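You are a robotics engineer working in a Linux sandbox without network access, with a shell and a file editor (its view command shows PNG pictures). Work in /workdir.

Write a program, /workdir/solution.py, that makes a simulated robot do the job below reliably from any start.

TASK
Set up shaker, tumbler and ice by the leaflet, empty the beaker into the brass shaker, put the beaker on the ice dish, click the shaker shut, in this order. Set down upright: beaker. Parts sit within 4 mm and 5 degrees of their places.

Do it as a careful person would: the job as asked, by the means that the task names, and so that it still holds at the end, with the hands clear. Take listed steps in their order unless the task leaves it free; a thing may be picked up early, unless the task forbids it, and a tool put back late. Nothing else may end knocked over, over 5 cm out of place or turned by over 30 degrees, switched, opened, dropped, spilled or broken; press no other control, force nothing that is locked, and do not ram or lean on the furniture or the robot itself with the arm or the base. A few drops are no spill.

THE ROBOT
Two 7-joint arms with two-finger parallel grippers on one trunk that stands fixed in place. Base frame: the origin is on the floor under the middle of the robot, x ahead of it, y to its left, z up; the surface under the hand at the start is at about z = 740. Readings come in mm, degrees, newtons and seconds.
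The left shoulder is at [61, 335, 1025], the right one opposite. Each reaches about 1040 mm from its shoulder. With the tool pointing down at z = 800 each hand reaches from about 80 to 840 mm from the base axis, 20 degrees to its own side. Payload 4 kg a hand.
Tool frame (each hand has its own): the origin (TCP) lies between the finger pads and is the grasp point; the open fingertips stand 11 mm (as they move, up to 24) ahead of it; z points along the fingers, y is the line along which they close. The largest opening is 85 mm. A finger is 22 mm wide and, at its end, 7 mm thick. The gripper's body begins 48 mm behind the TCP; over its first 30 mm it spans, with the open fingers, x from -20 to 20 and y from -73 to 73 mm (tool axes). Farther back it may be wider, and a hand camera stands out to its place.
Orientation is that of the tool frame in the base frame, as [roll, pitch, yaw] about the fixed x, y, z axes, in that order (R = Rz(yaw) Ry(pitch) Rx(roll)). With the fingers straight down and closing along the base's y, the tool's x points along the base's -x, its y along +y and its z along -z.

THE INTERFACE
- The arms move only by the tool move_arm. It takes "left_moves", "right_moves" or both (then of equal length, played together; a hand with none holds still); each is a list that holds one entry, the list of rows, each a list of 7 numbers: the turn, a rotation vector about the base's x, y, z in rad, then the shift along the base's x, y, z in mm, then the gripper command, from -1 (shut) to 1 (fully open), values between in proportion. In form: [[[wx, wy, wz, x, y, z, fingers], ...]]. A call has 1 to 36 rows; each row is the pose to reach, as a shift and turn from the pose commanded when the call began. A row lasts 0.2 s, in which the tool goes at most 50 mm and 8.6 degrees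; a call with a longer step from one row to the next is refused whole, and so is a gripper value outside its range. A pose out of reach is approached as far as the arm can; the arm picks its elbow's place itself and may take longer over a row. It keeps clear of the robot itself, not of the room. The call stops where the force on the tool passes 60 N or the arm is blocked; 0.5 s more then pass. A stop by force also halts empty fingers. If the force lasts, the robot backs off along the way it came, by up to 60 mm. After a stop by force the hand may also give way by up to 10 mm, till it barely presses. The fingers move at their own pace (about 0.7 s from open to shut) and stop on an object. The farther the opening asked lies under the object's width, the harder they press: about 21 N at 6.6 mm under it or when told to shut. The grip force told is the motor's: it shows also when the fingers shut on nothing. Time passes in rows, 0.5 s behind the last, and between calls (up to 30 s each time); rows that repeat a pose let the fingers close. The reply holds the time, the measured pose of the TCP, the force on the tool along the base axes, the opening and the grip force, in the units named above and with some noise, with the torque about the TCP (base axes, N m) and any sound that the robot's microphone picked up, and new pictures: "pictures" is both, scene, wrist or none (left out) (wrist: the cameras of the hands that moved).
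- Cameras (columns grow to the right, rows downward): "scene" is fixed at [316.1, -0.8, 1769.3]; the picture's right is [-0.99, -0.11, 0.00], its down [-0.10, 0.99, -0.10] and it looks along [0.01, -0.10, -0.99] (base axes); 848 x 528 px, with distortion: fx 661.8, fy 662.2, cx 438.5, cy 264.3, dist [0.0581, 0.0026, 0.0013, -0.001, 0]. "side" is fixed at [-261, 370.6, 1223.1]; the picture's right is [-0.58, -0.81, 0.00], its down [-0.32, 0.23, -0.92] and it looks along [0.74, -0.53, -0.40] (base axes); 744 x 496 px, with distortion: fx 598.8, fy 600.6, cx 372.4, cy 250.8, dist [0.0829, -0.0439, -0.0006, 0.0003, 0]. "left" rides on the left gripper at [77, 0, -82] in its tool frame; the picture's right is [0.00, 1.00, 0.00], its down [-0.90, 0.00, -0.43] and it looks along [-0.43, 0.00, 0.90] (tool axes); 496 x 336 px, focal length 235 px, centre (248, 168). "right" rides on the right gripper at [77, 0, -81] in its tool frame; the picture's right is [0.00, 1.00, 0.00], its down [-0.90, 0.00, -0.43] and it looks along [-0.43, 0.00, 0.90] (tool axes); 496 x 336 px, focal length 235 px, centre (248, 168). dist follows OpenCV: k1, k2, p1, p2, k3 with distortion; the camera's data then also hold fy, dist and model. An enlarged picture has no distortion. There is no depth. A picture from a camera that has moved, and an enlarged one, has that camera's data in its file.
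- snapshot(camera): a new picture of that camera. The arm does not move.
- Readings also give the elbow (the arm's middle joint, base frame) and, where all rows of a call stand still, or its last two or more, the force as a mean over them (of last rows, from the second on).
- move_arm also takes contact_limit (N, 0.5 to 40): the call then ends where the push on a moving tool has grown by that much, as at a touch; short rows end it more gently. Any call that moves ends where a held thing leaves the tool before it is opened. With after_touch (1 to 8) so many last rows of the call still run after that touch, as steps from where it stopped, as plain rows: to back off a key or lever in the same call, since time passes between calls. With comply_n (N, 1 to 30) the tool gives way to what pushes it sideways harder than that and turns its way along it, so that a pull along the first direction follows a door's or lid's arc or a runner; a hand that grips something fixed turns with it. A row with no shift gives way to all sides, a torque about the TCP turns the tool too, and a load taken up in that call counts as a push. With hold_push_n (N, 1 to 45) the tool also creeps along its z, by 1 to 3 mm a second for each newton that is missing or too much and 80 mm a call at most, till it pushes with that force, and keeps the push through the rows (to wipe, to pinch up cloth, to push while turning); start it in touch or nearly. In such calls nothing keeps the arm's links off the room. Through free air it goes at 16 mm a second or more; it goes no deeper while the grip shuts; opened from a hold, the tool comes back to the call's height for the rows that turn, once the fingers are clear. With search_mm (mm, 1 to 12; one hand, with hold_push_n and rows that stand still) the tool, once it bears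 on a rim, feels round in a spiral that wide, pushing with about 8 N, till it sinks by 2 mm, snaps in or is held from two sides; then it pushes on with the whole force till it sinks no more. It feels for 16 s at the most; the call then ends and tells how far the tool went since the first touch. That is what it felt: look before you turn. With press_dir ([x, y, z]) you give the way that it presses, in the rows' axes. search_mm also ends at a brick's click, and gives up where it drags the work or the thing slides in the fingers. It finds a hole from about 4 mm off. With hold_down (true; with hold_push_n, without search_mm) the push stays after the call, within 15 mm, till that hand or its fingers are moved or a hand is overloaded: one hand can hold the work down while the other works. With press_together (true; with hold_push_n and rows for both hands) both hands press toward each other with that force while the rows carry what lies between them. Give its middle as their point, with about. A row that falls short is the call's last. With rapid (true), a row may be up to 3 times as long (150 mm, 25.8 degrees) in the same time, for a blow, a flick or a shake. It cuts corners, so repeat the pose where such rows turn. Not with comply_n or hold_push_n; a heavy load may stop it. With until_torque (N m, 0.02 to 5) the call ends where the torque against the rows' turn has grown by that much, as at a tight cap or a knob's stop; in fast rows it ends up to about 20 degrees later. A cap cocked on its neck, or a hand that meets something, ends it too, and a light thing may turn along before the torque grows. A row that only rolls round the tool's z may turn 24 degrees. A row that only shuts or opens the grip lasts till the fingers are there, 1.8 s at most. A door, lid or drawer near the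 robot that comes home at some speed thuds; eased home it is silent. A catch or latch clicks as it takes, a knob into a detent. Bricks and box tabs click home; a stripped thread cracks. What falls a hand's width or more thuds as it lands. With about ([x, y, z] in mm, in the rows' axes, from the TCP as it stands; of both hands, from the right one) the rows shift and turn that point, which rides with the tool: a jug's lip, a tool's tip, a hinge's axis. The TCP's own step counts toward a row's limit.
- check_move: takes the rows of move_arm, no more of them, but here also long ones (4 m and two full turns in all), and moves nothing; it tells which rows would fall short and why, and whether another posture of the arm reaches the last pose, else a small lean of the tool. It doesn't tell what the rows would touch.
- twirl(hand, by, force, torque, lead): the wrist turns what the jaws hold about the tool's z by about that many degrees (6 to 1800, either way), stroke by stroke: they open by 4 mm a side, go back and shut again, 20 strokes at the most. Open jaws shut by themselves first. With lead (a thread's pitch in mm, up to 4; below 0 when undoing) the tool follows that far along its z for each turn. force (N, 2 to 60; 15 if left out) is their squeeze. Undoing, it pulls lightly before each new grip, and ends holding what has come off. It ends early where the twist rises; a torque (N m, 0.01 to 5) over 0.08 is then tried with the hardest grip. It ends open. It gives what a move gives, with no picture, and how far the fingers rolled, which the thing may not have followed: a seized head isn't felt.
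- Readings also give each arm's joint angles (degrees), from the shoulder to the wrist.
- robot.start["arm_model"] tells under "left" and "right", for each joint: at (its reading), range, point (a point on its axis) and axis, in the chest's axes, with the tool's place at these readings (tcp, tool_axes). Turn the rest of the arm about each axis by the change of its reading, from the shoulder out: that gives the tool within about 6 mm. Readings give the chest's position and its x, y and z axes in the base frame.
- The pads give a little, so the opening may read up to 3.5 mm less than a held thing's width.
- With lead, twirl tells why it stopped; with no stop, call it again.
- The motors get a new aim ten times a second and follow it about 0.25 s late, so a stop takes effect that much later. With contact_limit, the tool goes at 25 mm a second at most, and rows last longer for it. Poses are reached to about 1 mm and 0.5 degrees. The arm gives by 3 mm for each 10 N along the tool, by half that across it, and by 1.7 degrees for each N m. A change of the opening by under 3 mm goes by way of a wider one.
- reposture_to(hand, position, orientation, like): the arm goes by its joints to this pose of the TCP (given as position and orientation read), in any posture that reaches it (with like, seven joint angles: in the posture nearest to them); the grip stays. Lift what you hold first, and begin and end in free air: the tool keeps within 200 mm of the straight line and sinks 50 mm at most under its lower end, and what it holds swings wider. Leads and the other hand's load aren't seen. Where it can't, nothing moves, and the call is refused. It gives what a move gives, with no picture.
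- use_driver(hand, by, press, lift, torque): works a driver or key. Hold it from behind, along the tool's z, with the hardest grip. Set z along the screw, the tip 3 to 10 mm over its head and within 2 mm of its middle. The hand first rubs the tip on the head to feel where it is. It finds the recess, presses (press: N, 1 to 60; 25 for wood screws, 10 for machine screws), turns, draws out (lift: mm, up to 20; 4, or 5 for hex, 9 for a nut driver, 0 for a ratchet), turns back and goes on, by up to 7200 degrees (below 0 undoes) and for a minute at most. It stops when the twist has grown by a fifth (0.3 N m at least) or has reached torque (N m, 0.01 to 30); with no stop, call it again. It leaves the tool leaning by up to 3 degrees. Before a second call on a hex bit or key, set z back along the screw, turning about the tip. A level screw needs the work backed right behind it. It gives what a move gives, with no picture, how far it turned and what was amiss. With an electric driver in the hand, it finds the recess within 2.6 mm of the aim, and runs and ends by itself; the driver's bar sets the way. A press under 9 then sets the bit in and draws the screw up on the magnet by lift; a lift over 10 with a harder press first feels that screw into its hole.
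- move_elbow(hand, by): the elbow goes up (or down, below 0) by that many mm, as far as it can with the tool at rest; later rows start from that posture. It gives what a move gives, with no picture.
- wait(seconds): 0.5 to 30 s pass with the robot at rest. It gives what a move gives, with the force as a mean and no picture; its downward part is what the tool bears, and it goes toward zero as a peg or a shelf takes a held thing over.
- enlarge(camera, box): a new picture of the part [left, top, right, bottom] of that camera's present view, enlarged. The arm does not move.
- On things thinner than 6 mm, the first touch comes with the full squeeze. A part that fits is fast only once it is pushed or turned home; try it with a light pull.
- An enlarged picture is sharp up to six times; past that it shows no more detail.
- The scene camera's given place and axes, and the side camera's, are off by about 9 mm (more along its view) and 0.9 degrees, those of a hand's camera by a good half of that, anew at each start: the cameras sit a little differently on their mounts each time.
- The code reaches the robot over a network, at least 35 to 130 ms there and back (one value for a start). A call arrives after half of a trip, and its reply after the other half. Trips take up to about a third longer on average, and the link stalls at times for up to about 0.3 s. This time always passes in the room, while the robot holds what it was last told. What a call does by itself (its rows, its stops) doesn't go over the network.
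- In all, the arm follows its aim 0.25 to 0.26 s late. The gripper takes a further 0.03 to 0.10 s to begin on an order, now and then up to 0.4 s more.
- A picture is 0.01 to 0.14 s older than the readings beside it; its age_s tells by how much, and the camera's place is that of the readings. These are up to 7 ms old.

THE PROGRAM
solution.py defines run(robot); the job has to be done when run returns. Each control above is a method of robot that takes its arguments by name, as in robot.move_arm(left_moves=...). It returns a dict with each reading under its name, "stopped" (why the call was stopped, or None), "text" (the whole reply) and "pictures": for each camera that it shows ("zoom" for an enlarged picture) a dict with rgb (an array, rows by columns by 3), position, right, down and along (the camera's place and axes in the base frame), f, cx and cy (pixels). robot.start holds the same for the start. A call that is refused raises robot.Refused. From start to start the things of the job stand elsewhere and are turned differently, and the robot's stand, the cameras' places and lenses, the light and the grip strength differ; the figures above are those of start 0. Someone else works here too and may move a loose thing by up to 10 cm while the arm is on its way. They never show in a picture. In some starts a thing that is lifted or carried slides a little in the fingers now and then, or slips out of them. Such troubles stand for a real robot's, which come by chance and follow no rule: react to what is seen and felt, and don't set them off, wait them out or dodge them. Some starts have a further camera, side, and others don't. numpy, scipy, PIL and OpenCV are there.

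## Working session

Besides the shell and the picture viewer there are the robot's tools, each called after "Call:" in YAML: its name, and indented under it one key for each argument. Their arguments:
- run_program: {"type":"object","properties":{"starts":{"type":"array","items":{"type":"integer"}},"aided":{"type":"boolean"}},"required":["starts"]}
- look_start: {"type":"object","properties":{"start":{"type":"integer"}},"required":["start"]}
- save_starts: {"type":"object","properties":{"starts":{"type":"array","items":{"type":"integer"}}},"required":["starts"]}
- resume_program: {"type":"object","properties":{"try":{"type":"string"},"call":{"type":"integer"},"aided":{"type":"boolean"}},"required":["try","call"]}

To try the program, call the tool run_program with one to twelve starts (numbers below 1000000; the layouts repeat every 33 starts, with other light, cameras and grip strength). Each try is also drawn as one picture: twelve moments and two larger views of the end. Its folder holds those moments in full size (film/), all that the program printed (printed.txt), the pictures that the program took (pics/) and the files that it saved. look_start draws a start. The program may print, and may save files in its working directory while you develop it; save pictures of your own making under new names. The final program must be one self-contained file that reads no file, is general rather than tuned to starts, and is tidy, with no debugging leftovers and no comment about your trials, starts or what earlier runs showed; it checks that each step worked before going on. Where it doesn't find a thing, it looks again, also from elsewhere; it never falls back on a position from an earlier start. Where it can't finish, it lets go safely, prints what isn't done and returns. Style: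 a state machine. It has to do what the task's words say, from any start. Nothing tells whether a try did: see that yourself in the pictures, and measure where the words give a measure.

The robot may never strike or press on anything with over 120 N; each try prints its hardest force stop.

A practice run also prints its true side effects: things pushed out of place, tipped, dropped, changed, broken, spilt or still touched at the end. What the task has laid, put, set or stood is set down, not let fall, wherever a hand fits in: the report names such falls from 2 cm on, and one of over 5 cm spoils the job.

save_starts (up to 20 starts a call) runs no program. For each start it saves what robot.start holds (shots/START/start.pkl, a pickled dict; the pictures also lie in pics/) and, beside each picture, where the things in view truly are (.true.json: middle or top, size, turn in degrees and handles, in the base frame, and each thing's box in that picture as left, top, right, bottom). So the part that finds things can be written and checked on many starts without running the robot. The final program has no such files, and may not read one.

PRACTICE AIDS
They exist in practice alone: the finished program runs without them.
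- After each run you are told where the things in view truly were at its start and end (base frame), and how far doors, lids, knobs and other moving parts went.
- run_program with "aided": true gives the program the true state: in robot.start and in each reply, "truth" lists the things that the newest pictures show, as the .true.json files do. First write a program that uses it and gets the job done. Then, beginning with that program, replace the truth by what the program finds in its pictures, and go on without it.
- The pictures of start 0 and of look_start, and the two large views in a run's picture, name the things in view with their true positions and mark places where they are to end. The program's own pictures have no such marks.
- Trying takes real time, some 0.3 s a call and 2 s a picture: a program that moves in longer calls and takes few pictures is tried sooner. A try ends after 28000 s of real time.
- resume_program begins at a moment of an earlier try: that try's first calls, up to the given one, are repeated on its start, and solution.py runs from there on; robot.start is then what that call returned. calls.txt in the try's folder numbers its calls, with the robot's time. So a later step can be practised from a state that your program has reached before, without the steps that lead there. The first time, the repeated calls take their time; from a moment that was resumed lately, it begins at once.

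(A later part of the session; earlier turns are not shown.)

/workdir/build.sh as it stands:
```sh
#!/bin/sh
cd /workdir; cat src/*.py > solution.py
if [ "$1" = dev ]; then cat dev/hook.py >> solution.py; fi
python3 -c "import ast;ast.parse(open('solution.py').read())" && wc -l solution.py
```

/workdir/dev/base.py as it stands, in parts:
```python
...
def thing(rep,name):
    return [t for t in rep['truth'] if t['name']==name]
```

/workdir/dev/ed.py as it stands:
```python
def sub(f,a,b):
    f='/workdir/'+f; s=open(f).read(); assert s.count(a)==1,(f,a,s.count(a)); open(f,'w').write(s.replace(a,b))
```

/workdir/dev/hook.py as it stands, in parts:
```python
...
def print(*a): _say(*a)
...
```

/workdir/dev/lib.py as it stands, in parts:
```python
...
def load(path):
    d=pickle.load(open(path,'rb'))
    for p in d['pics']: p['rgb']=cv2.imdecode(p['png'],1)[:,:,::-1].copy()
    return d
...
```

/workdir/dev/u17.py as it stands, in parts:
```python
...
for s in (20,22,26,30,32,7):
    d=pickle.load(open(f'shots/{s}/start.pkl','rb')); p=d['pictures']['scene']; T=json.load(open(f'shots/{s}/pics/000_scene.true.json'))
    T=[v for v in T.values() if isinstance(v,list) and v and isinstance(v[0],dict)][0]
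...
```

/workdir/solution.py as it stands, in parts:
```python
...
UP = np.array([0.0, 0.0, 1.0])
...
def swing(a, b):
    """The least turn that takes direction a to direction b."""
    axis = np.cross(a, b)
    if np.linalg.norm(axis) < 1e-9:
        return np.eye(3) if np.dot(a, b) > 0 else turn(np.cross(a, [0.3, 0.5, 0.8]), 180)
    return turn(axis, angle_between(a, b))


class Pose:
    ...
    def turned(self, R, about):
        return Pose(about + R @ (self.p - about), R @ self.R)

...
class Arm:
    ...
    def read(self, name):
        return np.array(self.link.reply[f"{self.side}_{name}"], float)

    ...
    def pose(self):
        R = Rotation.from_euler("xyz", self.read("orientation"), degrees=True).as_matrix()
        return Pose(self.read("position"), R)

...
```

```bash
cd /workdir && cat src/40_find.py
```

```text
# ---------------------------------------------------------------- finding things

GROUND = ("board", "stand", "dish")
LEVEL = [20, 20, 0.01, 0.01, 0.01, 15]
LEVEL_UNTURNED = [20, 20, 0.01, 0.01, 0.01, 0.01]
DIRECTIONS = BRASS = 8
FULL = 300


def blended(views, grid, z, feature):
    """A colour feature on the plane at height z, averaged over the views that show each place."""
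    total, count = np.zeros(grid.size[::-1], np.float32), np.zeros(grid.size[::-1], np.float32)
    for view in views:
        image, valid = view.plan(grid, z)
        total += feature(image) * valid
        count += valid
    return np.where(count > 0, total / np.maximum(count, 1), total.sum() / max(count.sum(), 1)).astype(np.float32)


def match_pattern(field, grid, z, pattern, size, yaws, count):
    """The places and yaws where the field is most like pattern(x, y), which is 1, -1 or, to ignore, 0."""
    half = int(size / grid.step)
    offsets = np.dstack(np.meshgrid(*[np.arange(-half, half + 1) * grid.step] * 2))
    scores = []
    for yaw in yaws:
        kernel = pattern(offsets @ level(yaw)[:2], offsets @ level(yaw + 90)[:2]).astype(np.float32)
        kernel = np.where(kernel > 0, 1 / (kernel > 0).sum(), kernel / (kernel < 0).sum()).astype(np.float32)
        scores.append(cv2.filter2D(field, -1, kernel, borderType=cv2.BORDER_REPLICATE))
    best = np.argmax(scores, 0)
    return [(score, Pose(grid.place(row, column, z), turn(UP, yaws[best[row, column]])))
            for score, row, column in peaks(np.max(scores, 0), count, int(30 / grid.step))]


def patch(x, y, half_x, half_y, border):
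    return 2.0 * ((abs(x) < half_x) & (abs(y) < half_y)) - ((abs(x) < half_x + border) & (abs(y) < half_y + border))


def dish_pattern(x, y):
    return patch(x, y, 95, 39, 14)


def stand_pattern(x, y):
    wells = sum(np.hypot(x - at, y) < radius for at, radius in Stand.WELLS.values())
    return np.where(wells, -1, patch(x, y, 100, 50, 8))


def leaflet_pattern(x, y):
    return patch(x - 20, y, 20, 212, 30) * (x < 40)


def greyness(rgb):
    return -np.clip(warmth(rgb), 0.05, 0.35)


def paleness(rgb):
    return greyness(rgb) + np.clip(np.asarray(rgb, np.float32)[..., 2] / 700, 0, 0.2)


def guess_stand(views):
    """How well the views show something like the stand, and its rough pose."""
    grid = Grid([100, -600], [950, 600], 4.0)
    field = blended(views, grid, TABLE + 30, lambda rgb: greyness(rgb) - rgb[..., 0] / np.float32(900))
    return match_pattern(field, grid, TABLE + 10, stand_pattern, 125, np.arange(0, 360, 10), 1)[0]


def edge_maps(image, valid, contrast):
    """For each of some directions, how much an edge stands out near each pixel; then brass; then what is valid."""
    slopes, maps = colour_slopes(image, 0.8), []
    valid = cv2.erode(valid.astype(np.uint8), np.ones((7, 7))).astype(np.float32)
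    for a in np.arange(DIRECTIONS) * np.pi / DIRECTIONS:
        strength = np.maximum(edge_strength(slopes, np.float32(np.cos(a)), np.float32(np.sin(a))), 0)
        strength = cv2.dilate(strength / (strength + contrast), np.ones((3, 3)))
        maps.append(cv2.blur(strength, (3, 3)) - 0.7 * cv2.blur(strength, (21, 21)))
    return [(a * valid * FULL).astype(np.int16) for a in maps + [cv2.blur(brassiness(image), (5, 5)), 1]]


def edge_channels(tangents):
    """Which of the edge maps show edges that run these ways."""
    return np.round(np.arctan2(-tangents[..., 0], tangents[..., 1]) / np.pi * DIRECTIONS).astype(int) % DIRECTIONS


class Space:
    """How well some views agree, at each place and height, on a level edge of each direction, and on brass."""

    def __init__(self, views, low, high, step, contrast):
        self.grid, self.pad = Grid(low, high, step), int(105 / step)
        self.heights = np.arange(low[2], high[2] + 2 * step, 2 * step)
        columns, rows = self.grid.size
        self.space = np.zeros((len(self.heights), BRASS + 1, rows + 2 * self.pad, columns + 2 * self.pad), np.int16)
        total = self.space[:, :, self.pad:-self.pad, self.pad:-self.pad]
        count = np.zeros((len(self.heights), 1, rows, columns), np.int16)
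        wide, middle = Grid(np.array(low[:2]) - 40, np.array(high[:2]) + 40, step / 2), self.heights.mean()
        for view in views:
            maps, eye = edge_maps(*view.plan(wide, middle), contrast), view.camera.p
            for k, z in enumerate(self.heights):
                scale = (eye[2] - middle) / (eye[2] - z)
                shift = (eye[:2] + scale * (self.grid.low - eye[:2]) - wide.low) / wide.step
                M = np.column_stack([2 * scale * np.eye(2), shift])
                for layer, source in zip([*total[k], count[k, 0]], maps):
                    layer += cv2.warpAffine(source, M, self.grid.size, flags=cv2.INTER_LINEAR | cv2.WARP_INVERSE_MAP)
        for layer, seen in zip(total, count):
            layer[:] = layer / (seen / np.float32(FULL) + 0.6)

    def match(self, poses, count, line=None, inside=(), outside=()):
        """The best places for an edge line, or for brass with none around it, tried in each of the poses."""
        columns, rows = self.grid.size
        scores = np.zeros((len(poses), rows, columns), np.int16)
        for score, pose in zip(scores, poses):
            if line:
                points, channels = pose(line[0]), edge_channels(line[1] @ pose.R.T)
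            else:
                points = pose(np.vstack([inside, outside]))
                channels = np.full(len(points), BRASS)
            layers = np.abs(points[:, 2:] - self.heights).argmin(1)
            cells = self.pad + np.round(points[:, :2] / self.grid.step).astype(int)
            for k, (layer, channel, (x, y)) in enumerate(zip(layers, channels, cells)):
                add = np.add if line or k < len(inside) else np.subtract
                add(score, self.space[layer, channel, y:y + rows, x:x + columns], out=score)
        best = scores.argmax(0)
        return [poses[best[row, column]].shifted(self.grid.place(row, column, 0))
                for _, row, column in peaks(scores.max(0), count, int(14 / self.grid.step))]


def ground(points, others):
    """The height of the table, board, stand or dish under each point."""
    points = np.atleast_2d(points)
    return np.max([np.full(len(points), TABLE)] + [other.top(points) for other in others if other.kind in GROUND], 0)


def grounded(thing, others):
    """The thing's pose, raised or lowered till it rests on what is under it."""
    skin = thing.shape.skin()
    points = thing.pose(skin - 3 * unit(skin * [1, 1, 0]))
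    return thing.pose.shifted(UP * (ground(points, others) - points[:, 2]).max())


def stays_level(shape, pose, others, margin):
    """Whether a thing of this shape, set down level at this pose, has its middle that far within what bears it."""
    foot, under = shape.skin() * [1, 1, 0], [other for other in others if other.kind != "stand"]
    return (ground(pose(circle(margin, 0)[0]), under) > ground(pose(foot), under).max() - 1).all()


def tilted(tilt, azimuth):
    return turn(level(azimuth + 90), tilt)


def grey_share(points, views, limit):
    """In what share of their views the points are less warm than the limit, or much less than the view as a whole."""
    grey, count = np.zeros((2, len(points)))
    for view in views:
        shown, colours = view.colours(points)
        grey[shown] += warmth(colours) < max(limit, 0.6 * np.median(warmth(view.rgb[::16, ::16])))
        count += shown
    return float(np.mean((grey + 0.05) / (count + 0.1)))


def looks_right(thing, views):
    """From 0 to 1, how well the colours at the thing's pose suit its kind."""
    if thing.kind == "beaker":
        return 1.0
    if thing.kind == "leaflet":
        margin = stroke([5, -200, 10], [5, 200, 10])
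        return float(np.interp(grey_share(thing.pose(margin[0]), views, 0.25), [0.3, 0.9], [0, 1]))
    if thing.kind == "dish":
        lines = [oblong(84, 29, 8, 5), oblong(107, 51, 20, 5)] + [stroke([x, -27, 5], [x, 27, 5]) for x in (-85, 85)]
        within, around, *ends = (grey_share(thing.pose(line[0]), views, 0.14) for line in lines)
        return float(np.interp(min(within, min(ends) + 0.15, 1.3 - around), [0.3, 0.8], [0, 1]))
    sides = [thing.pose(thing.shape.near_side(thing.pose.local(view.camera.p))) for view in views]
    colours = np.vstack([view.colours(side)[1] for view, side in zip(views, sides)])
    colours = colours[colours[:, 0] < 250]
    if len(colours) < 8:
        return 0.7
    brass = float(np.interp(brassiness(colours).mean(), [0.15, 0.45], [0, 1]))
    if thing.kind in ("strainer", "tumbler"):
        return (1 - 0.7 * brass) * float(np.interp(np.median(redness(colours)), [0.1, 0.2], [1, 0]))
    return brass


def right_way_up(cap, views):
    """How well the cap's upper end suits its pose: its top is evenly bright, and its hollow is not."""
    upright = cap.pose.axis[2] > 0
    disc = cap.pose(np.vstack([circle(radius, cap.shape.height * upright, 16)[0] for radius in (6, 12, 17)]))
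    reds = [view.colours(disc)[1][:, 0] + 10 for view in views]
    evenness = [np.percentile(red, 10) / np.percentile(red, 90) for red in reds if len(red) > 30]
    if not evenness or abs(cap.pose.axis[2]) < 0.7:
        return 0.9
    return float(np.interp(np.median(evenness), [0.3, 0.6], [0.7, 1] if upright else [1, 0.6]))


def four_sided(cube, views, hiding):
    """How evenly the four edges of the cube's top show; a corner of the board has only two."""
    edges = [Edges(CubeEdge(37, 37, 37), cube.pose @ about_z(yaw), views, 2, hiding).score(3) for yaw in range(0, 360, 90)]
    return float(np.interp(min(edges) / max(*edges, 0.01), [0.03, 0.28], [0.62, 1]))


def holds_drink(view, beaker):
    colours = view.colours(beaker.pose(np.vstack([circle(radius, 10, 12)[0] for radius in (6, 12, 18)])))[1]
    return len(colours) > 0 and np.median(redness(colours)) > 0.1


def clashes(thing, others):
    """Whether the thing would take up the room of another one."""
    for other in others:
        if other.kind == "board" or other.kind in GROUND and thing.kind not in ("dish", "leaflet"):
            continue
        a, b = sorted((thing, other), key=lambda one: one.shape.radius)
        if b.distance(a.centre) < (-5 if b.kind == "leaflet" else 0.75 * min(a.shape.radius, a.shape.height / 2)):
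            return True
    return False


def opaque(things):
    return [thing for thing in things if not thing.shape.clear and thing.kind not in GROUND]


def fit_resting(kind, guess, views, reach, others):
    """Fits a thing that rests on something; where it stands about level, it is taken to stand level."""
    shape, hiding = SHAPES[kind], opaque(others)
    freedom = {"leaflet": LEVEL, "dish": [20, 20, 6, 5, 5, 10], "cube": [10, 10, 3, 12, 12, 15]}.get(kind)
    pose, score = fit_pose(shape, guess, views, reach, hiding, freedom)
    if reach > 10:
        pose, score = fit_pose(shape, pose, views, 6, hiding, freedom)
    thing = Thing(kind, pose, score)
    if kind != "leaflet":
        if not 6 < pose.tilt < 174:
            flat = pose.turned(swing(pose.axis, np.sign(pose.axis[2]) * UP), thing.centre)
            flat = flat.at_height(ground(flat.p, others)[0] + shape.height * (pose.tilt > 90))
            flat, flat_score = fit_pose(shape, flat, views, 3, hiding, LEVEL)
            if flat_score > (0.7 if stays_level(shape, flat, others, 3) else 1.0) * score:
                thing = Thing(kind, flat, max(score, flat_score))
        resting = grounded(thing, others)
        thing.score *= np.interp(thing.pose.gap(resting)[0], [7, 14], [1, 0.3])
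    if kind == "cube":
        return Thing(kind, resting if pose.tilt > 6 else thing.pose, thing.score * four_sided(thing, views, hiding))
    thing.score *= looks_right(thing, views) * (right_way_up(thing, views) if kind == "cap" else 1)
    return thing


class Search:
    """Looks for things in some views of one part of the table."""

    TILTS = {"shaker": (11,), "tumbler": (9, 16), "beaker": (), "strainer": (7, 13), "lid": (9,), "cap": (16,)}
    FALLEN_TILTS = {"tumbler": (87,), "strainer": (151,), "lid": (118, 180), "cap": (90, 180)}

    def __init__(self, views, middle, half):
        self.views, self.low, self.high = views, middle[:2] - half, middle[:2] + half
        self.spaces = {}

    def space(self, fine):
        if fine not in self.spaces:
            bottom, top, step, contrast = (33, 57, 1.4, 0.02) if fine else (8, 132, 2.4, 0.05)
            self.spaces = {fine: Space(self.views, [*self.low, TABLE + bottom], [*self.high, TABLE + top], step, contrast)}
        return self.spaces[fine]

    def pale(self, z, pattern, size, yaws, count):
        grid = Grid(self.low, self.high, 4.0)
        field = blended(self.views, grid, TABLE + z, paleness)
        return [pose for _, pose in match_pattern(field, grid, TABLE + z, pattern, size, yaws, count)]

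    def guesses(self, kind, others):
        """Rough poses, each with how far it may be off."""
        shape = SHAPES[kind]
        if kind == "dish":
            found = self.pale(14, dish_pattern, 125, np.arange(0, 180, 6), 60)
            found = [pose for pose in found if not clashes(Thing(kind, pose), others)]
            return [(pose.at_height(TABLE + z), 7) for pose in found[:6] for z in (0, 10)]
        if kind == "leaflet":
            return [(pose, 16) for pose in self.pale(0, leaflet_pattern, 255, np.arange(-36, 37, 3), 4)]
        if kind == "cube":
            top = joined([[part @ turn(UP, a) for part in CubeEdge.LINE] for a in range(0, 360, 90)])
            poses = [Pose(UP * (TABLE + z), turn(UP, yaw)) for z in (0, 10, 14, 18) for yaw in np.arange(0, 90, 7.5)]
            return [(grounded(Thing(kind, pose), others), 4) for pose in self.space(True).match(poses, 10, top)]
        poses = [Pose(UP * TABLE), Pose(UP * (TABLE + 10))]
        poses += [Pose(UP * (TABLE + 6), tilted(tilt, a)) for tilt in self.TILTS[kind] for a in range(0, 360, 45)]
        rings = joined([circle(*ring, 28) for ring in shape.rings + ([(44, 8)] if kind == "lid" else [])])
        found = [(pose, 5) for pose in self.space(False).match(poses, 6, rings)]
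        return found + ([(pose, 14) for pose in self.fallen_shakers()] if kind == "shaker" else [])

    def fallen_shakers(self):
        shape, found = SHAPES["shaker"], []
        inside = [(0, y, z) for y in (-28, -14, 14, 28) for z in range(8, 118, 17)]
        outside = [(0, y, z) for y in (-52, 52) for z in range(8, 118, 17)]
        outside += [(0, y, z) for y in (-25, 0, 25) for z in (-30, -16, 140)]
        for tilt, height in ((87, 37), (55, 59)):
            turns = [tilted(tilt, a) for a in range(0, 360, 12)]
            poses = [Pose(UP * (TABLE + height) - R @ shape.middle, R) for R in turns]
            for pose in self.space(False).match(poses, 2, inside=inside, outside=outside):
                found += [pose, pose.turned(turn(UP, 180), pose(shape.middle))]
        return found

    def fallen(self, kind, tilt, others):
        """Rough poses of a thing that has come to rest at that tilt, by the rings at its ends and a glass's sides."""
        shape, grid, z = SHAPES[kind], Grid(self.low, self.high, 3.5), TABLE + 30
        wide, places = Grid(self.low - 60, self.high + 60, 1.6), grid.points(0).reshape(-1, 3)
        places[:, 2] = ground(places, others) - TABLE
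        points, tangents = joined([circle(*ring, 16) for ring in (shape.rings[0], shape.under[0])])
        heights = np.linspace(6, shape.height - 6, 10)[:, None]
        radii = shape.radius_at(heights) * np.resize([1, -1], heights.shape)
        turns = [tilted(tilt, a) for a in range(0, 360, 12 if tilt < 180 else 360)]
        poses = [grounded(Thing(kind, Pose(-R @ shape.middle, R)), []) for R in turns]
        scores, count = np.zeros((len(poses), 1 + shape.clear, len(places))), np.full(len(places), 0.6)
        for view in self.views:
            maps, eye = np.array(edge_maps(*view.plan(wide, z), 0.05)), view.camera.p
            shown = view.shows(view.project(places + z * UP)[0])
            count += shown
            for parts, pose in zip(scores, poses):
                sight = places[shown, None] - eye
                sides = pose(heights * UP) + radii * unit(np.cross(pose.axis, sight + pose.p))
                for score, line, along in zip(parts, (pose(points), sides), (tangents @ pose.R.T, pose.axis[None])):
                    slants = (sight + line)[..., :2] / (sight + line)[..., 2:]
                    cells = np.round((eye[:2] + (z - eye[2]) * slants - wide.low) / wide.step).astype(int)
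                    x, y = np.moveaxis(np.clip(cells, 0, np.array(wide.size) - 1), -1, 0)
                    score[shown] += maps[edge_channels(along[:, :2] - along[:, 2:] * slants), y, x].mean(1)
        scores = scores.min(1) / count
        cells = [row * grid.size[0] + column for _, row, column in peaks(scores.max(0).reshape(grid.size[::-1]), 8, 2)]
        found = [poses[scores[:, cell].argmax()].shifted(places[cell]) for cell in cells]
        return found + [pose.turned(turn(UP, 180), pose(shape.middle)) for pose in found if shape.clear]

    def find(self, kind, others, hints=()):
        """The things of this kind that may be there, the likeliest first.

        Hints are poses worth a try for a thing that was lost; such a thing may also have fallen over.
        A shadow may draw a fit to one side, so the best ones are tried again from all round.
        """
        guesses = self.guesses(kind, others) + [(grounded(Thing(kind, pose), others), 11) for pose in hints]
        for tilt in self.FALLEN_TILTS.get(kind, ()) if hints else ():
            guesses += [(pose, 7) for pose in self.fallen(kind, tilt, others)]
        found = self.fitted(kind, guesses, others)
        best = found[:{"cube": 3, "leaflet": 0}.get(kind, 1)]
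        poses = [pose for thing in best for pose in (thing.pose, thing.pose.turned(swing(thing.pose.axis, UP), thing.centre))]
        around = [Thing(kind, pose.shifted(7 * level(a))) for pose in poses for a in range(0, 360, 60)]
        return self.fitted(kind, [(grounded(thing, others), 5) for thing in around], others, found)

    def fitted(self, kind, guesses, others, known=()):
        """The known things and those fitted from the guesses, the likeliest first and none in another's room."""
        things = [fit_resting(kind, guess, self.views, reach, others)
                  for guess, reach in guesses if not clashes(Thing(kind, guess), others)]
        found = []
        for thing in sorted([*known, *things], key=lambda thing: -thing.score):
            if not clashes(thing, others + found):
                found.append(thing)
        return found
```

```bash
cd /workdir && cat > dev/u51.py <<'EOF'
import pickle,glob,os,numpy as np
rows=[];n=0
for r in sorted(glob.glob('runs/0[1-9]*')):
    if not os.path.exists(r+'/log.pkl'): continue
    try: L=pickle.load(open(r+'/log.pkl','rb'))
    except Exception: continue
    log=L['log']; ck=L.get('ck',[])
    if not log or log[0][0]=='x' or not ck: continue
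    n+=1; last={}; pos={}; seen=set()
    for i,(c,k,x) in enumerate(log):
        if not isinstance(x,dict): continue
        prev=dict(pos)
        for s in('left','right'):
            if s+'_position' in x: pos[s]=np.array(x[s+'_position'])
        st=[q for q in ck if q[0]<=i]; st=st[-1] if st else (0,'survey',None)
        for t in x.get('truth') or []:
            if 'cube' in t['name']: continue
            p=np.array(t['centre']); o=last.get(t['name']); last[t['name']]=p
            if o is not None and np.linalg.norm((p-o)[:2])>12 and abs(p[2]-o[2])<11 and o[2]<812 and st[1] in('survey','choose','approach','grasp') and t['name'] not in seen and prev:
                seen.add(t['name'])
                d0=min(np.linalg.norm(v-o) for v in prev.values()); d1=min(np.linalg.norm(v-o) for v in pos.values())
                rows.append((r[5:],t['name'][:12],st[1],str(st[2]),i+1-st[0],c,int(d0),int(d1),int(np.linalg.norm(p-o))))
print(n,'runs',len(rows))
for w in sorted(rows,key=lambda w:(w[1],w[2])): print(*w)
EOF
python3 dev/u51.py
```

```text
93 runs 16
025_start44 brass shaker approach shaker 2 move_arm 575 128 65
053_start337 domed shaker grasp lid 1 move_arm 105 89 56
032_start155 ice dish grasp dish 3 move_arm 14 26 31
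016_start22 low tumbler approach tumbler 2 move_arm 684 79 87
028_start129 low tumbler approach tumbler 2 move_arm 729 83 62
028_start99 low tumbler approach tumbler 2 move_arm 270 82 54
033_start188 shaker cap approach cap 2 move_arm 528 88 42
018_start41 shaker cap grasp cap 4 move_arm 21 47 24
031_start120 shaker cap grasp cap 1 move_arm 90 77 29
033_start156 shaker cap grasp cap 2 move_arm 78 19 81
053_start357 shaker cap grasp cap 2 move_arm 77 18 83
036_start182 strainer ins approach strainer 2 move_arm 571 89 59
028_start82 strainer ins grasp strainer 2 move_arm 79 20 100
033_start159 strainer ins grasp strainer 2 move_arm 79 22 65
046_start320 strainer ins grasp strainer 2 move_arm 79 20 72
053_start348 strainer ins grasp strainer 1 move_arm 93 78 44
```

```bash
cd /workdir && ./build.sh && (python3 -m pyflakes solution.py 2>&1 | head); awk 'length>125{print FILENAME": "FNR": "length}' solution.py | head -40; grep -n "^# -----" -B3 -A2 solution.py | head -80; grep -n "print(" solution.py; grep -nE "open\(|pickle|truth|import " solution.py; python3 - <<'EOF'
import ast,re,collections
src=open('/workdir/solution.py').read(); t=ast.parse(src)
words=collections.Counter(re.findall(r'[A-Za-z_]\w*',src))
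names=set()
for n in ast.walk(t):
    if isinstance(n,(ast.FunctionDef,ast.ClassDef)): names.add(n.name)
    if isinstance(n,ast.Name) and isinstance(n.ctx,ast.Store): names.add(n.id)
    if isinstance(n,ast.Attribute) and isinstance(n.ctx,ast.Store): names.add(n.attr)
print('once:',[n for n in names if words[n]==1])
for f in ast.walk(t):
    if isinstance(f,ast.FunctionDef):
        st={n.id for n in ast.walk(f) if isinstance(n,ast.Name) and isinstance(n.ctx,ast.Store)}|{a.arg for a in f.args.args}
        ld={n.id for n in ast.walk(f) if isinstance(n,ast.Name) and isinstance(n.ctx,ast.Load)}
        u=st-ld-{'_','self'}
        if u: print(f.name,f.lineno,u)
EOF
```

```text
2279 solution.py
python3.13: No module named pyflakes
solution.py: 1215: 126
solution.py: 1405: 127
solution.py: 1750: 126
solution.py: 1990: 126
20-    """A step did not work out."""
21-
22-
23:# ---------------------------------------------------------------- geometry
24-
25-def unit(v):
--
122-    return np.column_stack([x, np.cross(z, x), z])
123-
124-
125:# ---------------------------------------------------------------- the arms
126-
127-class Kinematics:
--
320-        return reply
321-
322-
323:# ---------------------------------------------------------------- pictures
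324-
325-class View:
--
439-    return found
440-
441-
442:# ---------------------------------------------------------------- fitting outlines to edges
443-
444-class Edges:
--
562-    return pose, Edges(shape, pose, views, 2).score()
563-
564-
565:# ---------------------------------------------------------------- shapes
566-# A shape's origin is the middle of its foot. Its outline, as seen from an eye in its own frame,
567-# is a set of points with their tangents; its distance is below zero inside it.
--
834-        return hidden
835-
836-
837:# ---------------------------------------------------------------- the hand's shape, in the tool frame
838-
839-CAMERA_PLACE = np.array([77.0, 0.0, -82.0])
--
883-    return balls[:, :3], balls[:, 3]
884-
885-
886:# ---------------------------------------------------------------- finding things
887-
888-GROUND = ("board", "stand", "dish")
--
1227-        return found
1228-
1229-
1230:# ---------------------------------------------------------------- planning
1231-
1232-class Hold:
--
1409-        return None
1410-
1411-
1412:# ---------------------------------------------------------------- a hand with its camera
1413-
1414-class Hand:
--
1703-        return raised(self.pose @ held.inverse(), self.deepest + fingertip(width))
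1704-
1705-
1706:# ---------------------------------------------------------------- the job
1707-
1708-class Step:
1785:        print(f"Trouble: {why}")
1872:            print("Not found:", ", ".join(name for name in NAMES if name not in self.scene.things))
2215:        print("Done:", self.steps.pop(0).words)
2260:            print(f"Trouble: {trouble}")
2275:        print("Not done: " + "; ".join(step.words for step in self.steps) if self.steps else "The job is done.")
5:from itertools import islice, product
7:import cv2
8:import numpy as np
9:from scipy.spatial.transform import Rotation
once: ['CAMERA_PLACE', '__matmul__', '__call__', '__getitem__']
outline 659 {'eye'}
outline 684 {'eye'}
outline 693 {'eye'}
outline 704 {'eye'}
```

```bash
cd /workdir && ls shots | wc -l && ls shots | sort -n | tr '\n' ' ' && ls shots/$(ls shots | head -1) shots/$(ls shots | head -1)/pics
```

```text
33
0 1 2 3 4 5 6 7 8 9 10 11 12 13 14 15 16 17 18 19 20 21 22 23 24 25 26 27 28 29 30 31 32 shots/0:
pics
start.pkl

shots/0/pics:
000_left.json
000_left.png
000_left.true.json
000_right.json
000_right.png
000_right.true.json
000_scene.json
000_scene.png
000_scene.true.json
000_side.json
000_side.png
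000_side.true.json
```

```bash
cd /workdir && for n in 1215 1405 1750 1990; do sed -n "$((n-1)),$((n+1))p" solution.py; echo; done; python3 - <<'EOF'
import json,cv2,numpy as np
ims=[]
for s in range(33):
    T=json.load(open(f'shots/{s}/pics/000_scene.true.json')); T=T if isinstance(T,list) else T.get('things',T)
    t=[t for t in T if t['name']=='leaflet']
    if not t: continue
    b=[int(v) for v in t[0]['box']]; im=cv2.imread(f'shots/{s}/pics/000_scene.png')[max(0,b[1]):b[3],max(0,b[0]):b[2]]
    if im.shape[0]*im.shape[1]<30000: continue
    if im.shape[0]>im.shape[1]: im=cv2.rotate(im,cv2.ROTATE_90_CLOCKWISE)
    im=cv2.resize(im,(320,190)); cv2.putText(im,str(s),(2,186),0,0.6,(0,0,255),2); ims.append(im)
print(len(ims)); ims=ims[:20]; ims+=[ims[0]*0]*(-len(ims)%4)
cv2.imwrite('v/leaflets.png',np.vstack([np.hstack(ims[i:i+4]) for i in range(0,len(ims),4)]))
EOF
```

```text
        best = found[:{"cube": 3, "leaflet": 0}.get(kind, 1)]
        poses = [pose for thing in best for pose in (thing.pose, thing.pose.turned(swing(thing.pose.axis, UP), thing.centre))]
        around = [Thing(kind, pose.shifted(7 * level(a))) for pose in poses for a in range(0, 360, 60)]

            in_reach = (np.abs(stand.local(pose.p)[:2]) < (420, 160)).all()
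            nearby = (other for other in loose if np.linalg.norm(other.centre - pose.p) < other.size + 2 * shape.radius + room)
            if in_reach and all(other.distance(pose(skin)).min() > room for other in nearby):

OVER_THE_TABLE = (((20, 310), 80, 15, 390), ((-50, 220), 0, 0, 390), ((100, 260), 0, 25, 400))
OVER_IT_AGAIN = (((-90, 340), 30, 10, 340), ((130, 340), 60, 25, 340), ((130, 110), -20, 25, 340), ((-90, 110), -40, 20, 340))
ROUND_THE_STAND = ((-80, 42, 300), (0, 32, 300), (80, 15, 300))

    def make_room(self):
        """Sets aside the loose thing that is nearest to the step's thing or to its target; failing that, the thing itself."""
        own = next(name for name in self.loose() if kind_of(name) == self.step.kind)

5
```

View /workdir/v/leaflets.png

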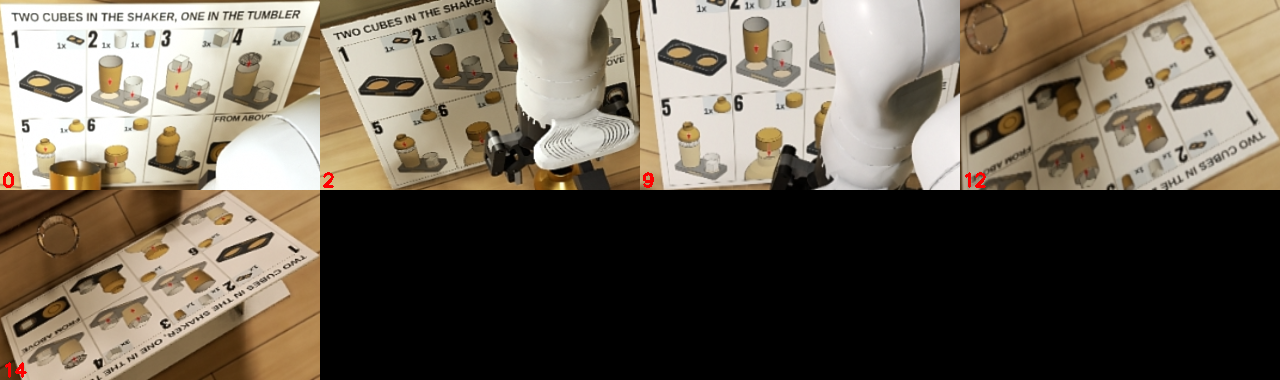

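```bash
cd /workdir && python3 - <<'EOF'
exec(open('dev/ed.py').read())
sub('src/30_shapes.py','''CAMERA_PLACE = np.array([77.0, 0.0, -82.0])


''','')
sub('src/40_find.py','''        poses = [pose for thing in best for pose in (thing.pose, thing.pose.turned(swing(thing.pose.axis, UP), thing.centre))]
''','''        poses = [thing.pose.turned(R, thing.centre) for thing in best for R in (np.eye(3), swing(thing.pose.axis, UP))]
''')
sub('src/50_plan.py','''            nearby = (other for other in loose if np.linalg.norm(other.centre - pose.p) < other.size + 2 * shape.radius + room)
''','''            nearby = (other for other in loose
                      if np.linalg.norm(other.centre - pose.p) < other.size + 2 * shape.radius + room)
''')
sub('src/70_job.py','''OVER_IT_AGAIN = (((-90, 340), 30, 10, 340), ((130, 340), 60, 25, 340), ((130, 110), -20, 25, 340), ((-90, 110), -40, 20, 340))
''','''OVER_IT_AGAIN = (((-90, 340), 30, 10, 340), ((130, 340), 60, 25, 340),
                 ((130, 110), -20, 25, 340), ((-90, 110), -40, 20, 340))
''')
sub('src/70_job.py','''"""Sets aside the loose thing that is nearest to the step's thing or to its target; failing that, the thing itself."""''','''"""Sets aside the loose thing nearest to the step's thing or its target; failing that, the thing itself."""''')
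EOF
grep -rn CAMERA_PLACE dev/*.py | head -3; ./build.sh && python3 -c "import solution" && rm -rf __pycache__ && tail -8 solution.py && md5sum solution.py && cp solution.py dev/final_A.py && rm -rf src_v6 && cp -r src src_v6 && ls runs | sed 's/.*start//' | sort -nu | awk '$1>=360' | tr '\n' ' '
```

```text
dev/u15.py:10:        wr=np.array([backed_off(p,WRIST).p for p in P]); cam=np.array([p(CAMERA_PLACE) for p in P]); tc=np.array([p.p for p in P])
dev/u19.py:8:        X.append(max(max(p(CAMERA_PLACE)[0],backed_off(p,WRIST).p[0]) for p in way)-st[0])
2278 solution.py
                hand.park()
            except (Trouble, self.link.robot.Refused):
                hand.arm.move(raised(hand.arm.aim, TABLE + 300))
        print("Not done: " + "; ".join(step.words for step in self.steps) if self.steps else "The job is done.")


def run(robot):
    Job(robot).run()
7a300949322d90eba664ecca9ce188f0  solution.py
```

Call:
run_program:
  starts: [400,401,402,403,404,405,406]

```text
start 400: the program ran to its end; ended at 528 s after 345 calls; force stops 0; side effects: none; picture: runs/054_start400/film.png
truly, at the start (base frame, mm): brass shaker middle [589.0, 127.0, 809.0], turned 177.0 degrees; low tumbler middle [662.0, -194.0, 776.0], turned -158.0 degrees; big ice cube middle [455.0, 220.0, 772.0], turned -3.0 degrees; big ice cube middle [455.0, 158.0, 772.0], turned 4.0 degrees; big ice cube middle [455.0, 96.0, 772.0], turned -1.0 degrees; beaker middle [637.0, 287.0, 796.0], turned 97.0 degrees; ice dish middle [455.0, 158.0, 754.0], turned -90.0 degrees; strainer insert middle [371.0, -366.0, 753.0], turned -66.0 degrees; domed shaker lid middle [373.0, -54.0, 774.0], turned -147.0 degrees; shaker cap middle [530.0, -247.0, 762.0], turned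 -47.0 degrees
truly, at the end (base frame, mm): brass shaker middle [519.0, -22.0, 817.0], turned 178.0 degrees; low tumbler middle [518.0, -124.0, 794.0], turned 142.0 degrees; big ice cube middle [518.0, -22.0, 817.0], turned 0.0 degrees; big ice cube middle [518.0, -124.0, 784.0], turned 0.0 degrees; big ice cube middle [519.0, -23.0, 780.0], turned 0.0 degrees; beaker middle [456.0, 157.0, 810.0], turned 82.0 degrees; ice dish middle [455.0, 158.0, 754.0], turned -90.0 degrees; strainer insert middle [519.0, -23.0, 882.0], turned -66.0 degrees; domed shaker lid middle [519.0, -22.0, 896.0], turned -143.0 degrees; shaker cap middle [519.0, -22.0, 919.0], turned -46.0 degrees
Done: the shaker in the large well
Done: the tumbler in the small well
Done: the first cube in the shaker
Done: the second cube in the shaker
Done: the third cube in the tumbler
Done: the ice dish lying level
Done: the beaker emptied into the shaker and stood on the dish
Done: the strainer in the shaker
Done: the lid clicked on
Done: the cap clicked on
The job is done.

start 401: the program ran to its end; ended at 567 s after 371 calls; force stops 0; side effects: none; picture: runs/054_start401/film.png
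truly, at the start (base frame, mm): brass shaker middle [619.0, 143.0, 777.0], turned 106.0 degrees; low tumbler middle [573.0, -270.0, 776.0], turned 57.0 degrees; big ice cube middle [355.0, 220.0, 772.0], turned -3.0 degrees; big ice cube middle [355.0, 158.0, 772.0], turned 4.0 degrees; big ice cube middle [355.0, 96.0, 772.0], turned -1.0 degrees; beaker middle [487.0, 258.0, 806.0], turned -175.0 degrees; ice dish middle [355.0, 158.0, 754.0], turned -90.0 degrees; strainer insert middle [543.0, -412.0, 759.0], turned 43.0 degrees; domed shaker lid middle [544.0, -157.0, 776.0], turned -99.0 degrees; shaker cap middle [414.0, -399.0, 762.0], turned 38.0 degrees; slate stand middle [418.0, -70.0, 760.0], turned -90.0 degrees; shaker board middle [418.0, -70.0, 745.0], turned -90.0 degrees
truly, at the end (base frame, mm): brass shaker middle [419.0, -23.0, 817.0], turned 30.0 degrees; low tumbler middle [418.0, -125.0, 794.0], turned 57.0 degrees; big ice cube middle [417.0, -126.0, 784.0], turned 1.0 degrees; big ice cube middle [419.0, -22.0, 817.0], turned 0.0 degrees; big ice cube middle [420.0, -25.0, 780.0], turned 0.0 degrees; beaker middle [355.0, 157.0, 810.0], turned 136.0 degrees; ice dish middle [355.0, 158.0, 754.0], turned -90.0 degrees; strainer insert middle [418.0, -23.0, 882.0], turned 57.0 degrees; domed shaker lid middle [419.0, -23.0, 896.0], turned -102.0 degrees; shaker cap middle [419.0, -23.0, 919.0], turned 35.0 degrees
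Done: the shaker in the large well
Done: the tumbler in the small well
Done: the first cube in the shaker
Done: the second cube in the shaker
Done: the third cube in the tumbler
Done: the ice dish lying level
Done: the beaker emptied into the shaker and stood on the dish
Done: the strainer in the shaker
Done: the lid clicked on
Done: the cap clicked on
The job is done.

start 402: the program ran to its end; ended at 698 s after 489 calls; force stops 0; side effects: none; picture: runs/054_start402/film.png
truly, at the start (base frame, mm): brass shaker middle [663.0, 41.0, 799.0], turned -82.0 degrees; low tumbler middle [647.0, -237.0, 781.0], turned -47.0 degrees; big ice cube middle [455.0, 221.0, 768.0], turned -2.0 degrees; big ice cube middle [452.0, 179.0, 768.0], turned 5.0 degrees; big ice cube middle [441.0, 128.0, 772.0], turned 13.0 degrees; beaker middle [613.0, 242.0, 806.0], turned 57.0 degrees; ice dish middle [464.0, 116.0, 754.0], turned 12.0 degrees; strainer insert middle [447.0, -447.0, 753.0], turned -51.0 degrees; domed shaker lid middle [653.0, -105.0, 775.0], turned -148.0 degrees; shaker cap middle [666.0, -353.0, 752.0], turned -139.0 degrees
truly, at the end (base frame, mm): brass shaker middle [518.0, -22.0, 817.0], turned -111.0 degrees; low tumbler middle [517.0, -125.0, 794.0], turned -50.0 degrees; big ice cube middle [518.0, -21.0, 817.0], turned 0.0 degrees; big ice cube middle [517.0, -123.0, 784.0], turned 0.0 degrees; big ice cube middle [518.0, -19.0, 780.0], turned 0.0 degrees; beaker middle [463.0, 115.0, 810.0], turned 39.0 degrees; ice dish middle [464.0, 116.0, 754.0], turned 12.0 degrees; strainer insert middle [517.0, -21.0, 882.0], turned -50.0 degrees; domed shaker lid middle [518.0, -22.0, 896.0], turned -151.0 degrees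; shaker cap middle [518.0, -22.0, 919.0], turned -144.0 degrees
Done: the shaker in the large well
Done: the tumbler in the small well
Done: the first cube in the shaker
Done: the second cube in the shaker
Done: the third cube in the tumbler
Done: the ice dish lying level
Done: the beaker emptied into the shaker and stood on the dish
Done: the strainer in the shaker
Trouble: the lid slipped out of the fingers
Trouble: the lid slipped out of the fingers
Trouble: the lid slipped out of the fingers
Done: the lid clicked on
Done: the cap clicked on
The job is done.

start 403: the program ran to its end; ended at 567 s after 366 calls; force stops 0; side effects: none; picture: runs/054_start403/film.png
truly, at the start (base frame, mm): brass shaker middle [551.0, 149.0, 809.0], turned 178.0 degrees; low tumbler middle [596.0, -110.0, 782.0], turned -122.0 degrees; big ice cube middle [405.0, 270.0, 768.0], turned -3.0 degrees; big ice cube middle [405.0, 208.0, 768.0], turned 4.0 degrees; big ice cube middle [398.0, 156.0, 772.0], turned 42.0 degrees; beaker middle [562.0, 279.0, 806.0], turned 77.0 degrees; ice dish middle [381.0, 145.0, 754.0], turned -176.0 degrees; strainer insert middle [511.0, -336.0, 763.0], turned -107.0 degrees; domed shaker lid middle [464.0, -189.0, 779.0], turned -164.0 degrees; shaker cap middle [378.0, -52.0, 762.0], turned -87.0 degrees; slate stand middle [468.0, -20.0, 760.0], turned -90.0 degrees; shaker board middle [468.0, -20.0, 745.0], turned -90.0 degrees
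truly, at the end (base frame, mm): brass shaker middle [469.0, 27.0, 817.0], turned -136.0 degrees; low tumbler middle [467.0, -73.0, 794.0], turned -155.0 degrees; big ice cube middle [466.0, 27.0, 780.0], turned 0.0 degrees; big ice cube middle [468.0, 27.0, 817.0], turned 1.0 degrees; big ice cube middle [467.0, -74.0, 784.0], turned 91.0 degrees; beaker middle [381.0, 145.0, 810.0], turned 66.0 degrees; ice dish middle [381.0, 145.0, 754.0], turned -176.0 degrees; strainer insert middle [470.0, 26.0, 882.0], turned -106.0 degrees; domed shaker lid middle [469.0, 27.0, 896.0], turned -166.0 degrees; shaker cap middle [469.0, 27.0, 919.0], turned -146.0 degrees
Done: the shaker in the large well
Done: the tumbler in the small well
Done: the first cube in the shaker
Done: the second cube in the shaker
Done: the third cube in the tumbler
Done: the ice dish lying level
Done: the beaker emptied into the shaker and stood on the dish
Done: the strainer in the shaker
Done: the lid clicked on
Done: the cap clicked on
The job is done.

start 404: the program ran to its end; ended at 887 s after 614 calls; force stops 0; side effects: none; picture: runs/054_start404/film.png
truly, at the start (base frame, mm): brass shaker middle [466.0, 160.0, 809.0], turned -90.0 degrees; low tumbler middle [478.0, -263.0, 786.0], turned -90.0 degrees; big ice cube middle [355.0, 270.0, 768.0], turned -3.0 degrees; big ice cube middle [355.0, 208.0, 768.0], turned 4.0 degrees; big ice cube middle [355.0, 146.0, 768.0], turned -1.0 degrees; beaker middle [426.0, 262.0, 806.0], turned -15.0 degrees; ice dish middle [343.0, 367.0, 744.0], turned 173.0 degrees; strainer insert middle [568.0, -113.0, 753.0], turned -87.0 degrees; domed shaker lid middle [291.0, -332.0, 775.0], turned -170.0 degrees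; shaker cap middle [390.0, -343.0, 762.0], turned 82.0 degrees; slate stand middle [418.0, -20.0, 760.0], turned -90.0 degrees; shaker board middle [418.0, -20.0, 745.0], turned -90.0 degrees
truly, at the end (base frame, mm): brass shaker middle [418.0, 30.0, 817.0], turned -92.0 degrees; low tumbler middle [417.0, -73.0, 794.0], turned -90.0 degrees; big ice cube middle [417.0, -75.0, 784.0], turned 90.0 degrees; big ice cube middle [418.0, 29.0, 817.0], turned 0.0 degrees; big ice cube middle [416.0, 26.0, 780.0], turned -1.0 degrees; beaker middle [342.0, 367.0, 800.0], turned -24.0 degrees; ice dish middle [343.0, 367.0, 744.0], turned 173.0 degrees; strainer insert middle [419.0, 30.0, 882.0], turned -87.0 degrees; domed shaker lid middle [418.0, 30.0, 898.0], turned -176.0 degrees; shaker cap middle [418.0, 30.0, 920.0], turned 86.0 degrees
Trouble: the shaker is not where it was
Done: the shaker in the large well
Done: the tumbler in the small well
Trouble: the cube 2 is not where it was
Trouble: the fingers do not hold the cube 2 as they should
Done: the first cube in the shaker
Done: the second cube in the shaker
Done: the third cube in the tumbler
Done: the ice dish lying level
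Done: the beaker emptied into the shaker and stood on the dish
Done: the strainer in the shaker
Done: the lid clicked on
Done: the cap clicked on
The job is done.

start 405: the program ran to its end; ended at 568 s after 353 calls; force stops 0; side effects: none; picture: runs/054_start405/film.png
truly, at the start (base frame, mm): brass shaker middle [463.0, 92.0, 809.0], turned 2.0 degrees; low tumbler middle [493.0, -240.0, 786.0], turned 171.0 degrees; big ice cube middle [355.0, 220.0, 772.0], turned -3.0 degrees; big ice cube middle [355.0, 158.0, 772.0], turned 4.0 degrees; big ice cube middle [355.0, 96.0, 772.0], turned -1.0 degrees; beaker middle [506.0, 235.0, 806.0], turned -52.0 degrees; ice dish middle [355.0, 158.0, 754.0], turned -90.0 degrees; strainer insert middle [371.0, -267.0, 763.0], turned -127.0 degrees; domed shaker lid middle [281.0, -141.0, 775.0], turned -81.0 degrees; shaker cap middle [388.0, -447.0, 752.0], turned 100.0 degrees; slate stand middle [418.0, -70.0, 760.0], turned -90.0 degrees; shaker board middle [418.0, -70.0, 745.0], turned -90.0 degrees; leaflet middle [734.0, -1.0, 873.0], turned -72.0 degrees
truly, at the end (base frame, mm): brass shaker middle [420.0, -23.0, 817.0], turned 2.0 degrees; low tumbler middle [418.0, -123.0, 794.0], turned 156.0 degrees; big ice cube middle [418.0, -122.0, 784.0], turned 0.0 degrees; big ice cube middle [421.0, -24.0, 817.0], turned 0.0 degrees; big ice cube middle [420.0, -25.0, 780.0], turned 0.0 degrees; beaker middle [354.0, 157.0, 810.0], turned -82.0 degrees; ice dish middle [355.0, 158.0, 754.0], turned -90.0 degrees; strainer insert middle [419.0, -23.0, 882.0], turned -128.0 degrees; domed shaker lid middle [420.0, -23.0, 896.0], turned -82.0 degrees; shaker cap middle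 [420.0, -23.0, 919.0], turned 100.0 degrees
Done: the shaker in the large well
Done: the tumbler in the small well
Done: the first cube in the shaker
Done: the second cube in the shaker
Done: the third cube in the tumbler
Done: the ice dish lying level
Done: the beaker emptied into the shaker and stood on the dish
Done: the strainer in the shaker
Done: the lid clicked on
Done: the cap clicked on
The job is done.

start 406: the program ran to its end; ended at 558 s after 357 calls; force stops 0; side effects: none; picture: runs/054_start406/film.png
truly, at the start (base frame, mm): brass shaker middle [566.0, 110.0, 809.0], turned -90.0 degrees; low tumbler middle [655.0, -175.0, 776.0], turned -68.0 degrees; big ice cube middle [455.0, 220.0, 772.0], turned -3.0 degrees; big ice cube middle [455.0, 158.0, 772.0], turned 4.0 degrees; big ice cube middle [455.0, 96.0, 772.0], turned -1.0 degrees; beaker middle [549.0, 199.0, 806.0], turned 170.0 degrees; ice dish middle [455.0, 158.0, 754.0], turned -90.0 degrees; strainer insert middle [620.0, -412.0, 761.0], turned -20.0 degrees; domed shaker lid middle [394.0, -193.0, 776.0], turned 88.0 degrees; shaker cap middle [507.0, -236.0, 762.0], turned -16.0 degrees
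truly, at the end (base frame, mm): brass shaker middle [518.0, -22.0, 817.0], turned -88.0 degrees; low tumbler middle [518.0, -122.0, 794.0], turned -128.0 degrees; big ice cube middle [519.0, -123.0, 784.0], turned 90.0 degrees; big ice cube middle [518.0, -21.0, 817.0], turned 0.0 degrees; big ice cube middle [517.0, -21.0, 780.0], turned -1.0 degrees; beaker middle [456.0, 159.0, 810.0], turned 168.0 degrees; ice dish middle [455.0, 158.0, 754.0], turned -90.0 degrees; strainer insert middle [518.0, -23.0, 882.0], turned -8.0 degrees; domed shaker lid middle [518.0, -22.0, 896.0], turned 91.0 degrees; shaker cap middle [518.0, -22.0, 919.0], turned -16.0 degrees
Done: the shaker in the large well
Done: the tumbler in the small well
Done: the first cube in the shaker
Done: the second cube in the shaker
Done: the third cube in the tumbler
Done: the ice dish lying level
Done: the beaker emptied into the shaker and stood on the dish
Done: the strainer in the shaker
Done: the lid clicked on
Done: the cap clicked on
The job is done.
```

```bash
cd /workdir && ls runs/054_start404 && cat runs/054_start404/printed.txt | tail -5 && tail -95 runs/054_start404/calls.txt | awk '{printf "%s:%s:%s ",$1,$2,substr($4,1,4)}'; echo; echo; tail -70 runs/054_start406/calls.txt | awk '{printf "%s:%s:%s ",$1,$2,substr($4,1,4)}'; echo; ls runs/054_start404/pics | tail -30 | tr '\n' ' '; grep -h "heard" runs/0[2-5]*/log.txt | grep -o "heard[^]]*" | sort | uniq -c
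```

```text
calls.txt
film
film.png
pics
printed.txt
solution.py
Done: the beaker emptied into the shaker and stood on the dish
Done: the strainer in the shaker
Done: the lid clicked on
Done: the cap clicked on
The job is done.
520:737.9:repo 521:738.1:chec 522:740.3:move 523:740.4:enla 524:742.8:move 525:754.5:repo 526:754.7:chec 527:757.0:move 528:757.1:enla 529:759.0:chec 530:763.4:move 531:763.6:chec 532:767.2:move 533:767.3:enla 534:768.2:move 535:771.1:move 536:772.3:move 537:773.9:move 538:774.0:enla 539:774.7:chec 540:778.0:move 541:778.0:enla 542:778.5:enla 543:780.4:move 544:781.8:move 545:784.3:move 546:785.3:move 547:787.3:move 548:787.6:chec 549:789.3:move 550:789.4:enla 551:789.7:chec 552:793.6:move 553:793.7:enla 554:795.2:chec 555:798.9:move 556:799.0:enla 557:800.0:move 558:802.9:move 559:804.6:move 560:806.2:move 561:806.3:enla 562:807.0:chec 563:811.1:move 564:811.2:enla 565:811.7:enla 566:813.5:move 567:814.9:move 568:816.7:move 569:817.7:move 570:819.7:move 571:820.1:chec 572:822.1:move 573:822.2:enla 574:822.6:chec 575:826.5:move 576:826.5:enla 577:826.8:chec 578:829.3:move 579:830.8:move 580:835.2:move 581:836.6:move 582:836.9:chec 583:839.2:move 584:839.3:enla 585:839.6:chec 586:843.5:move 587:843.6:enla 588:846.4:chec 589:849.0:move 590:849.1:enla 591:849.9:move 592:852.9:move 593:854.6:move 594:856.2:move 595:856.3:enla 596:856.9:chec 597:860.9:move 598:861.0:enla 599:861.3:enla 600:863.2:move 601:864.7:move 602:869.3:move 603:872.3:move 604:873.1:move 605:874.1:move 606:876.1:move 607:876.4:chec 608:878.4:move 609:878.5:enla 610:878.9:chec 611:882.8:move 612:882.8:enla 613:883.1:chec 614:887.3:move 

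288:457.4:move 289:458.4:move 290:460.4:move 291:460.7:chec 292:462.7:move 293:462.8:enla 294:463.1:chec 295:467.0:move 296:467.1:enla 297:469.0:chec 298:471.4:move 299:471.5:enla 300:472.5:move 301:475.5:move 302:477.2:move 303:478.8:move 304:478.9:enla 305:479.7:chec 306:483.1:move 307:483.2:enla 308:483.7:enla 309:485.5:move 310:486.9:move 311:488.3:move 312:489.6:move 313:491.6:move 314:491.9:chec 315:494.0:move 316:494.1:enla 317:494.4:chec 318:498.3:move 319:498.4:enla 320:498.7:chec 321:501.1:move 322:502.6:move 323:507.1:move 324:508.5:move 325:508.8:chec 326:511.1:move 327:511.2:enla 328:511.5:chec 329:515.3:move 330:515.4:enla 331:517.4:chec 332:519.4:move 333:519.5:enla 334:520.3:move 335:523.3:move 336:525.0:move 337:526.6:move 338:526.7:enla 339:527.3:chec 340:530.8:move 341:530.9:enla 342:531.3:enla 343:533.1:move 344:534.5:move 345:539.3:move 346:542.2:move 347:543.0:move 348:544.0:move 349:546.0:move 350:546.3:chec 351:548.8:move 352:548.9:enla 353:549.2:chec 354:553.0:move 355:553.1:enla 356:553.3:chec 357:557.6:move 
598_zoom.json 598_zoom.png 602_zoom.json 602_zoom.png 607_zoom.json 607_zoom.png 610_zoom.json 610_zoom.png 611_zoom.json 611_zoom.png 619_zoom.json 619_zoom.png 622_zoom.json 622_zoom.png 630_zoom.json 630_zoom.png 634_zoom.json 634_zoom.png 637_zoom.json 637_zoom.png 642_zoom.json 642_zoom.png 645_zoom.json 645_zoom.png 646_zoom.json 646_zoom.png 656_zoom.json 656_zoom.png 659_zoom.json 659_zoom.png     157 heard: snap'
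      2 heard: thud'
```

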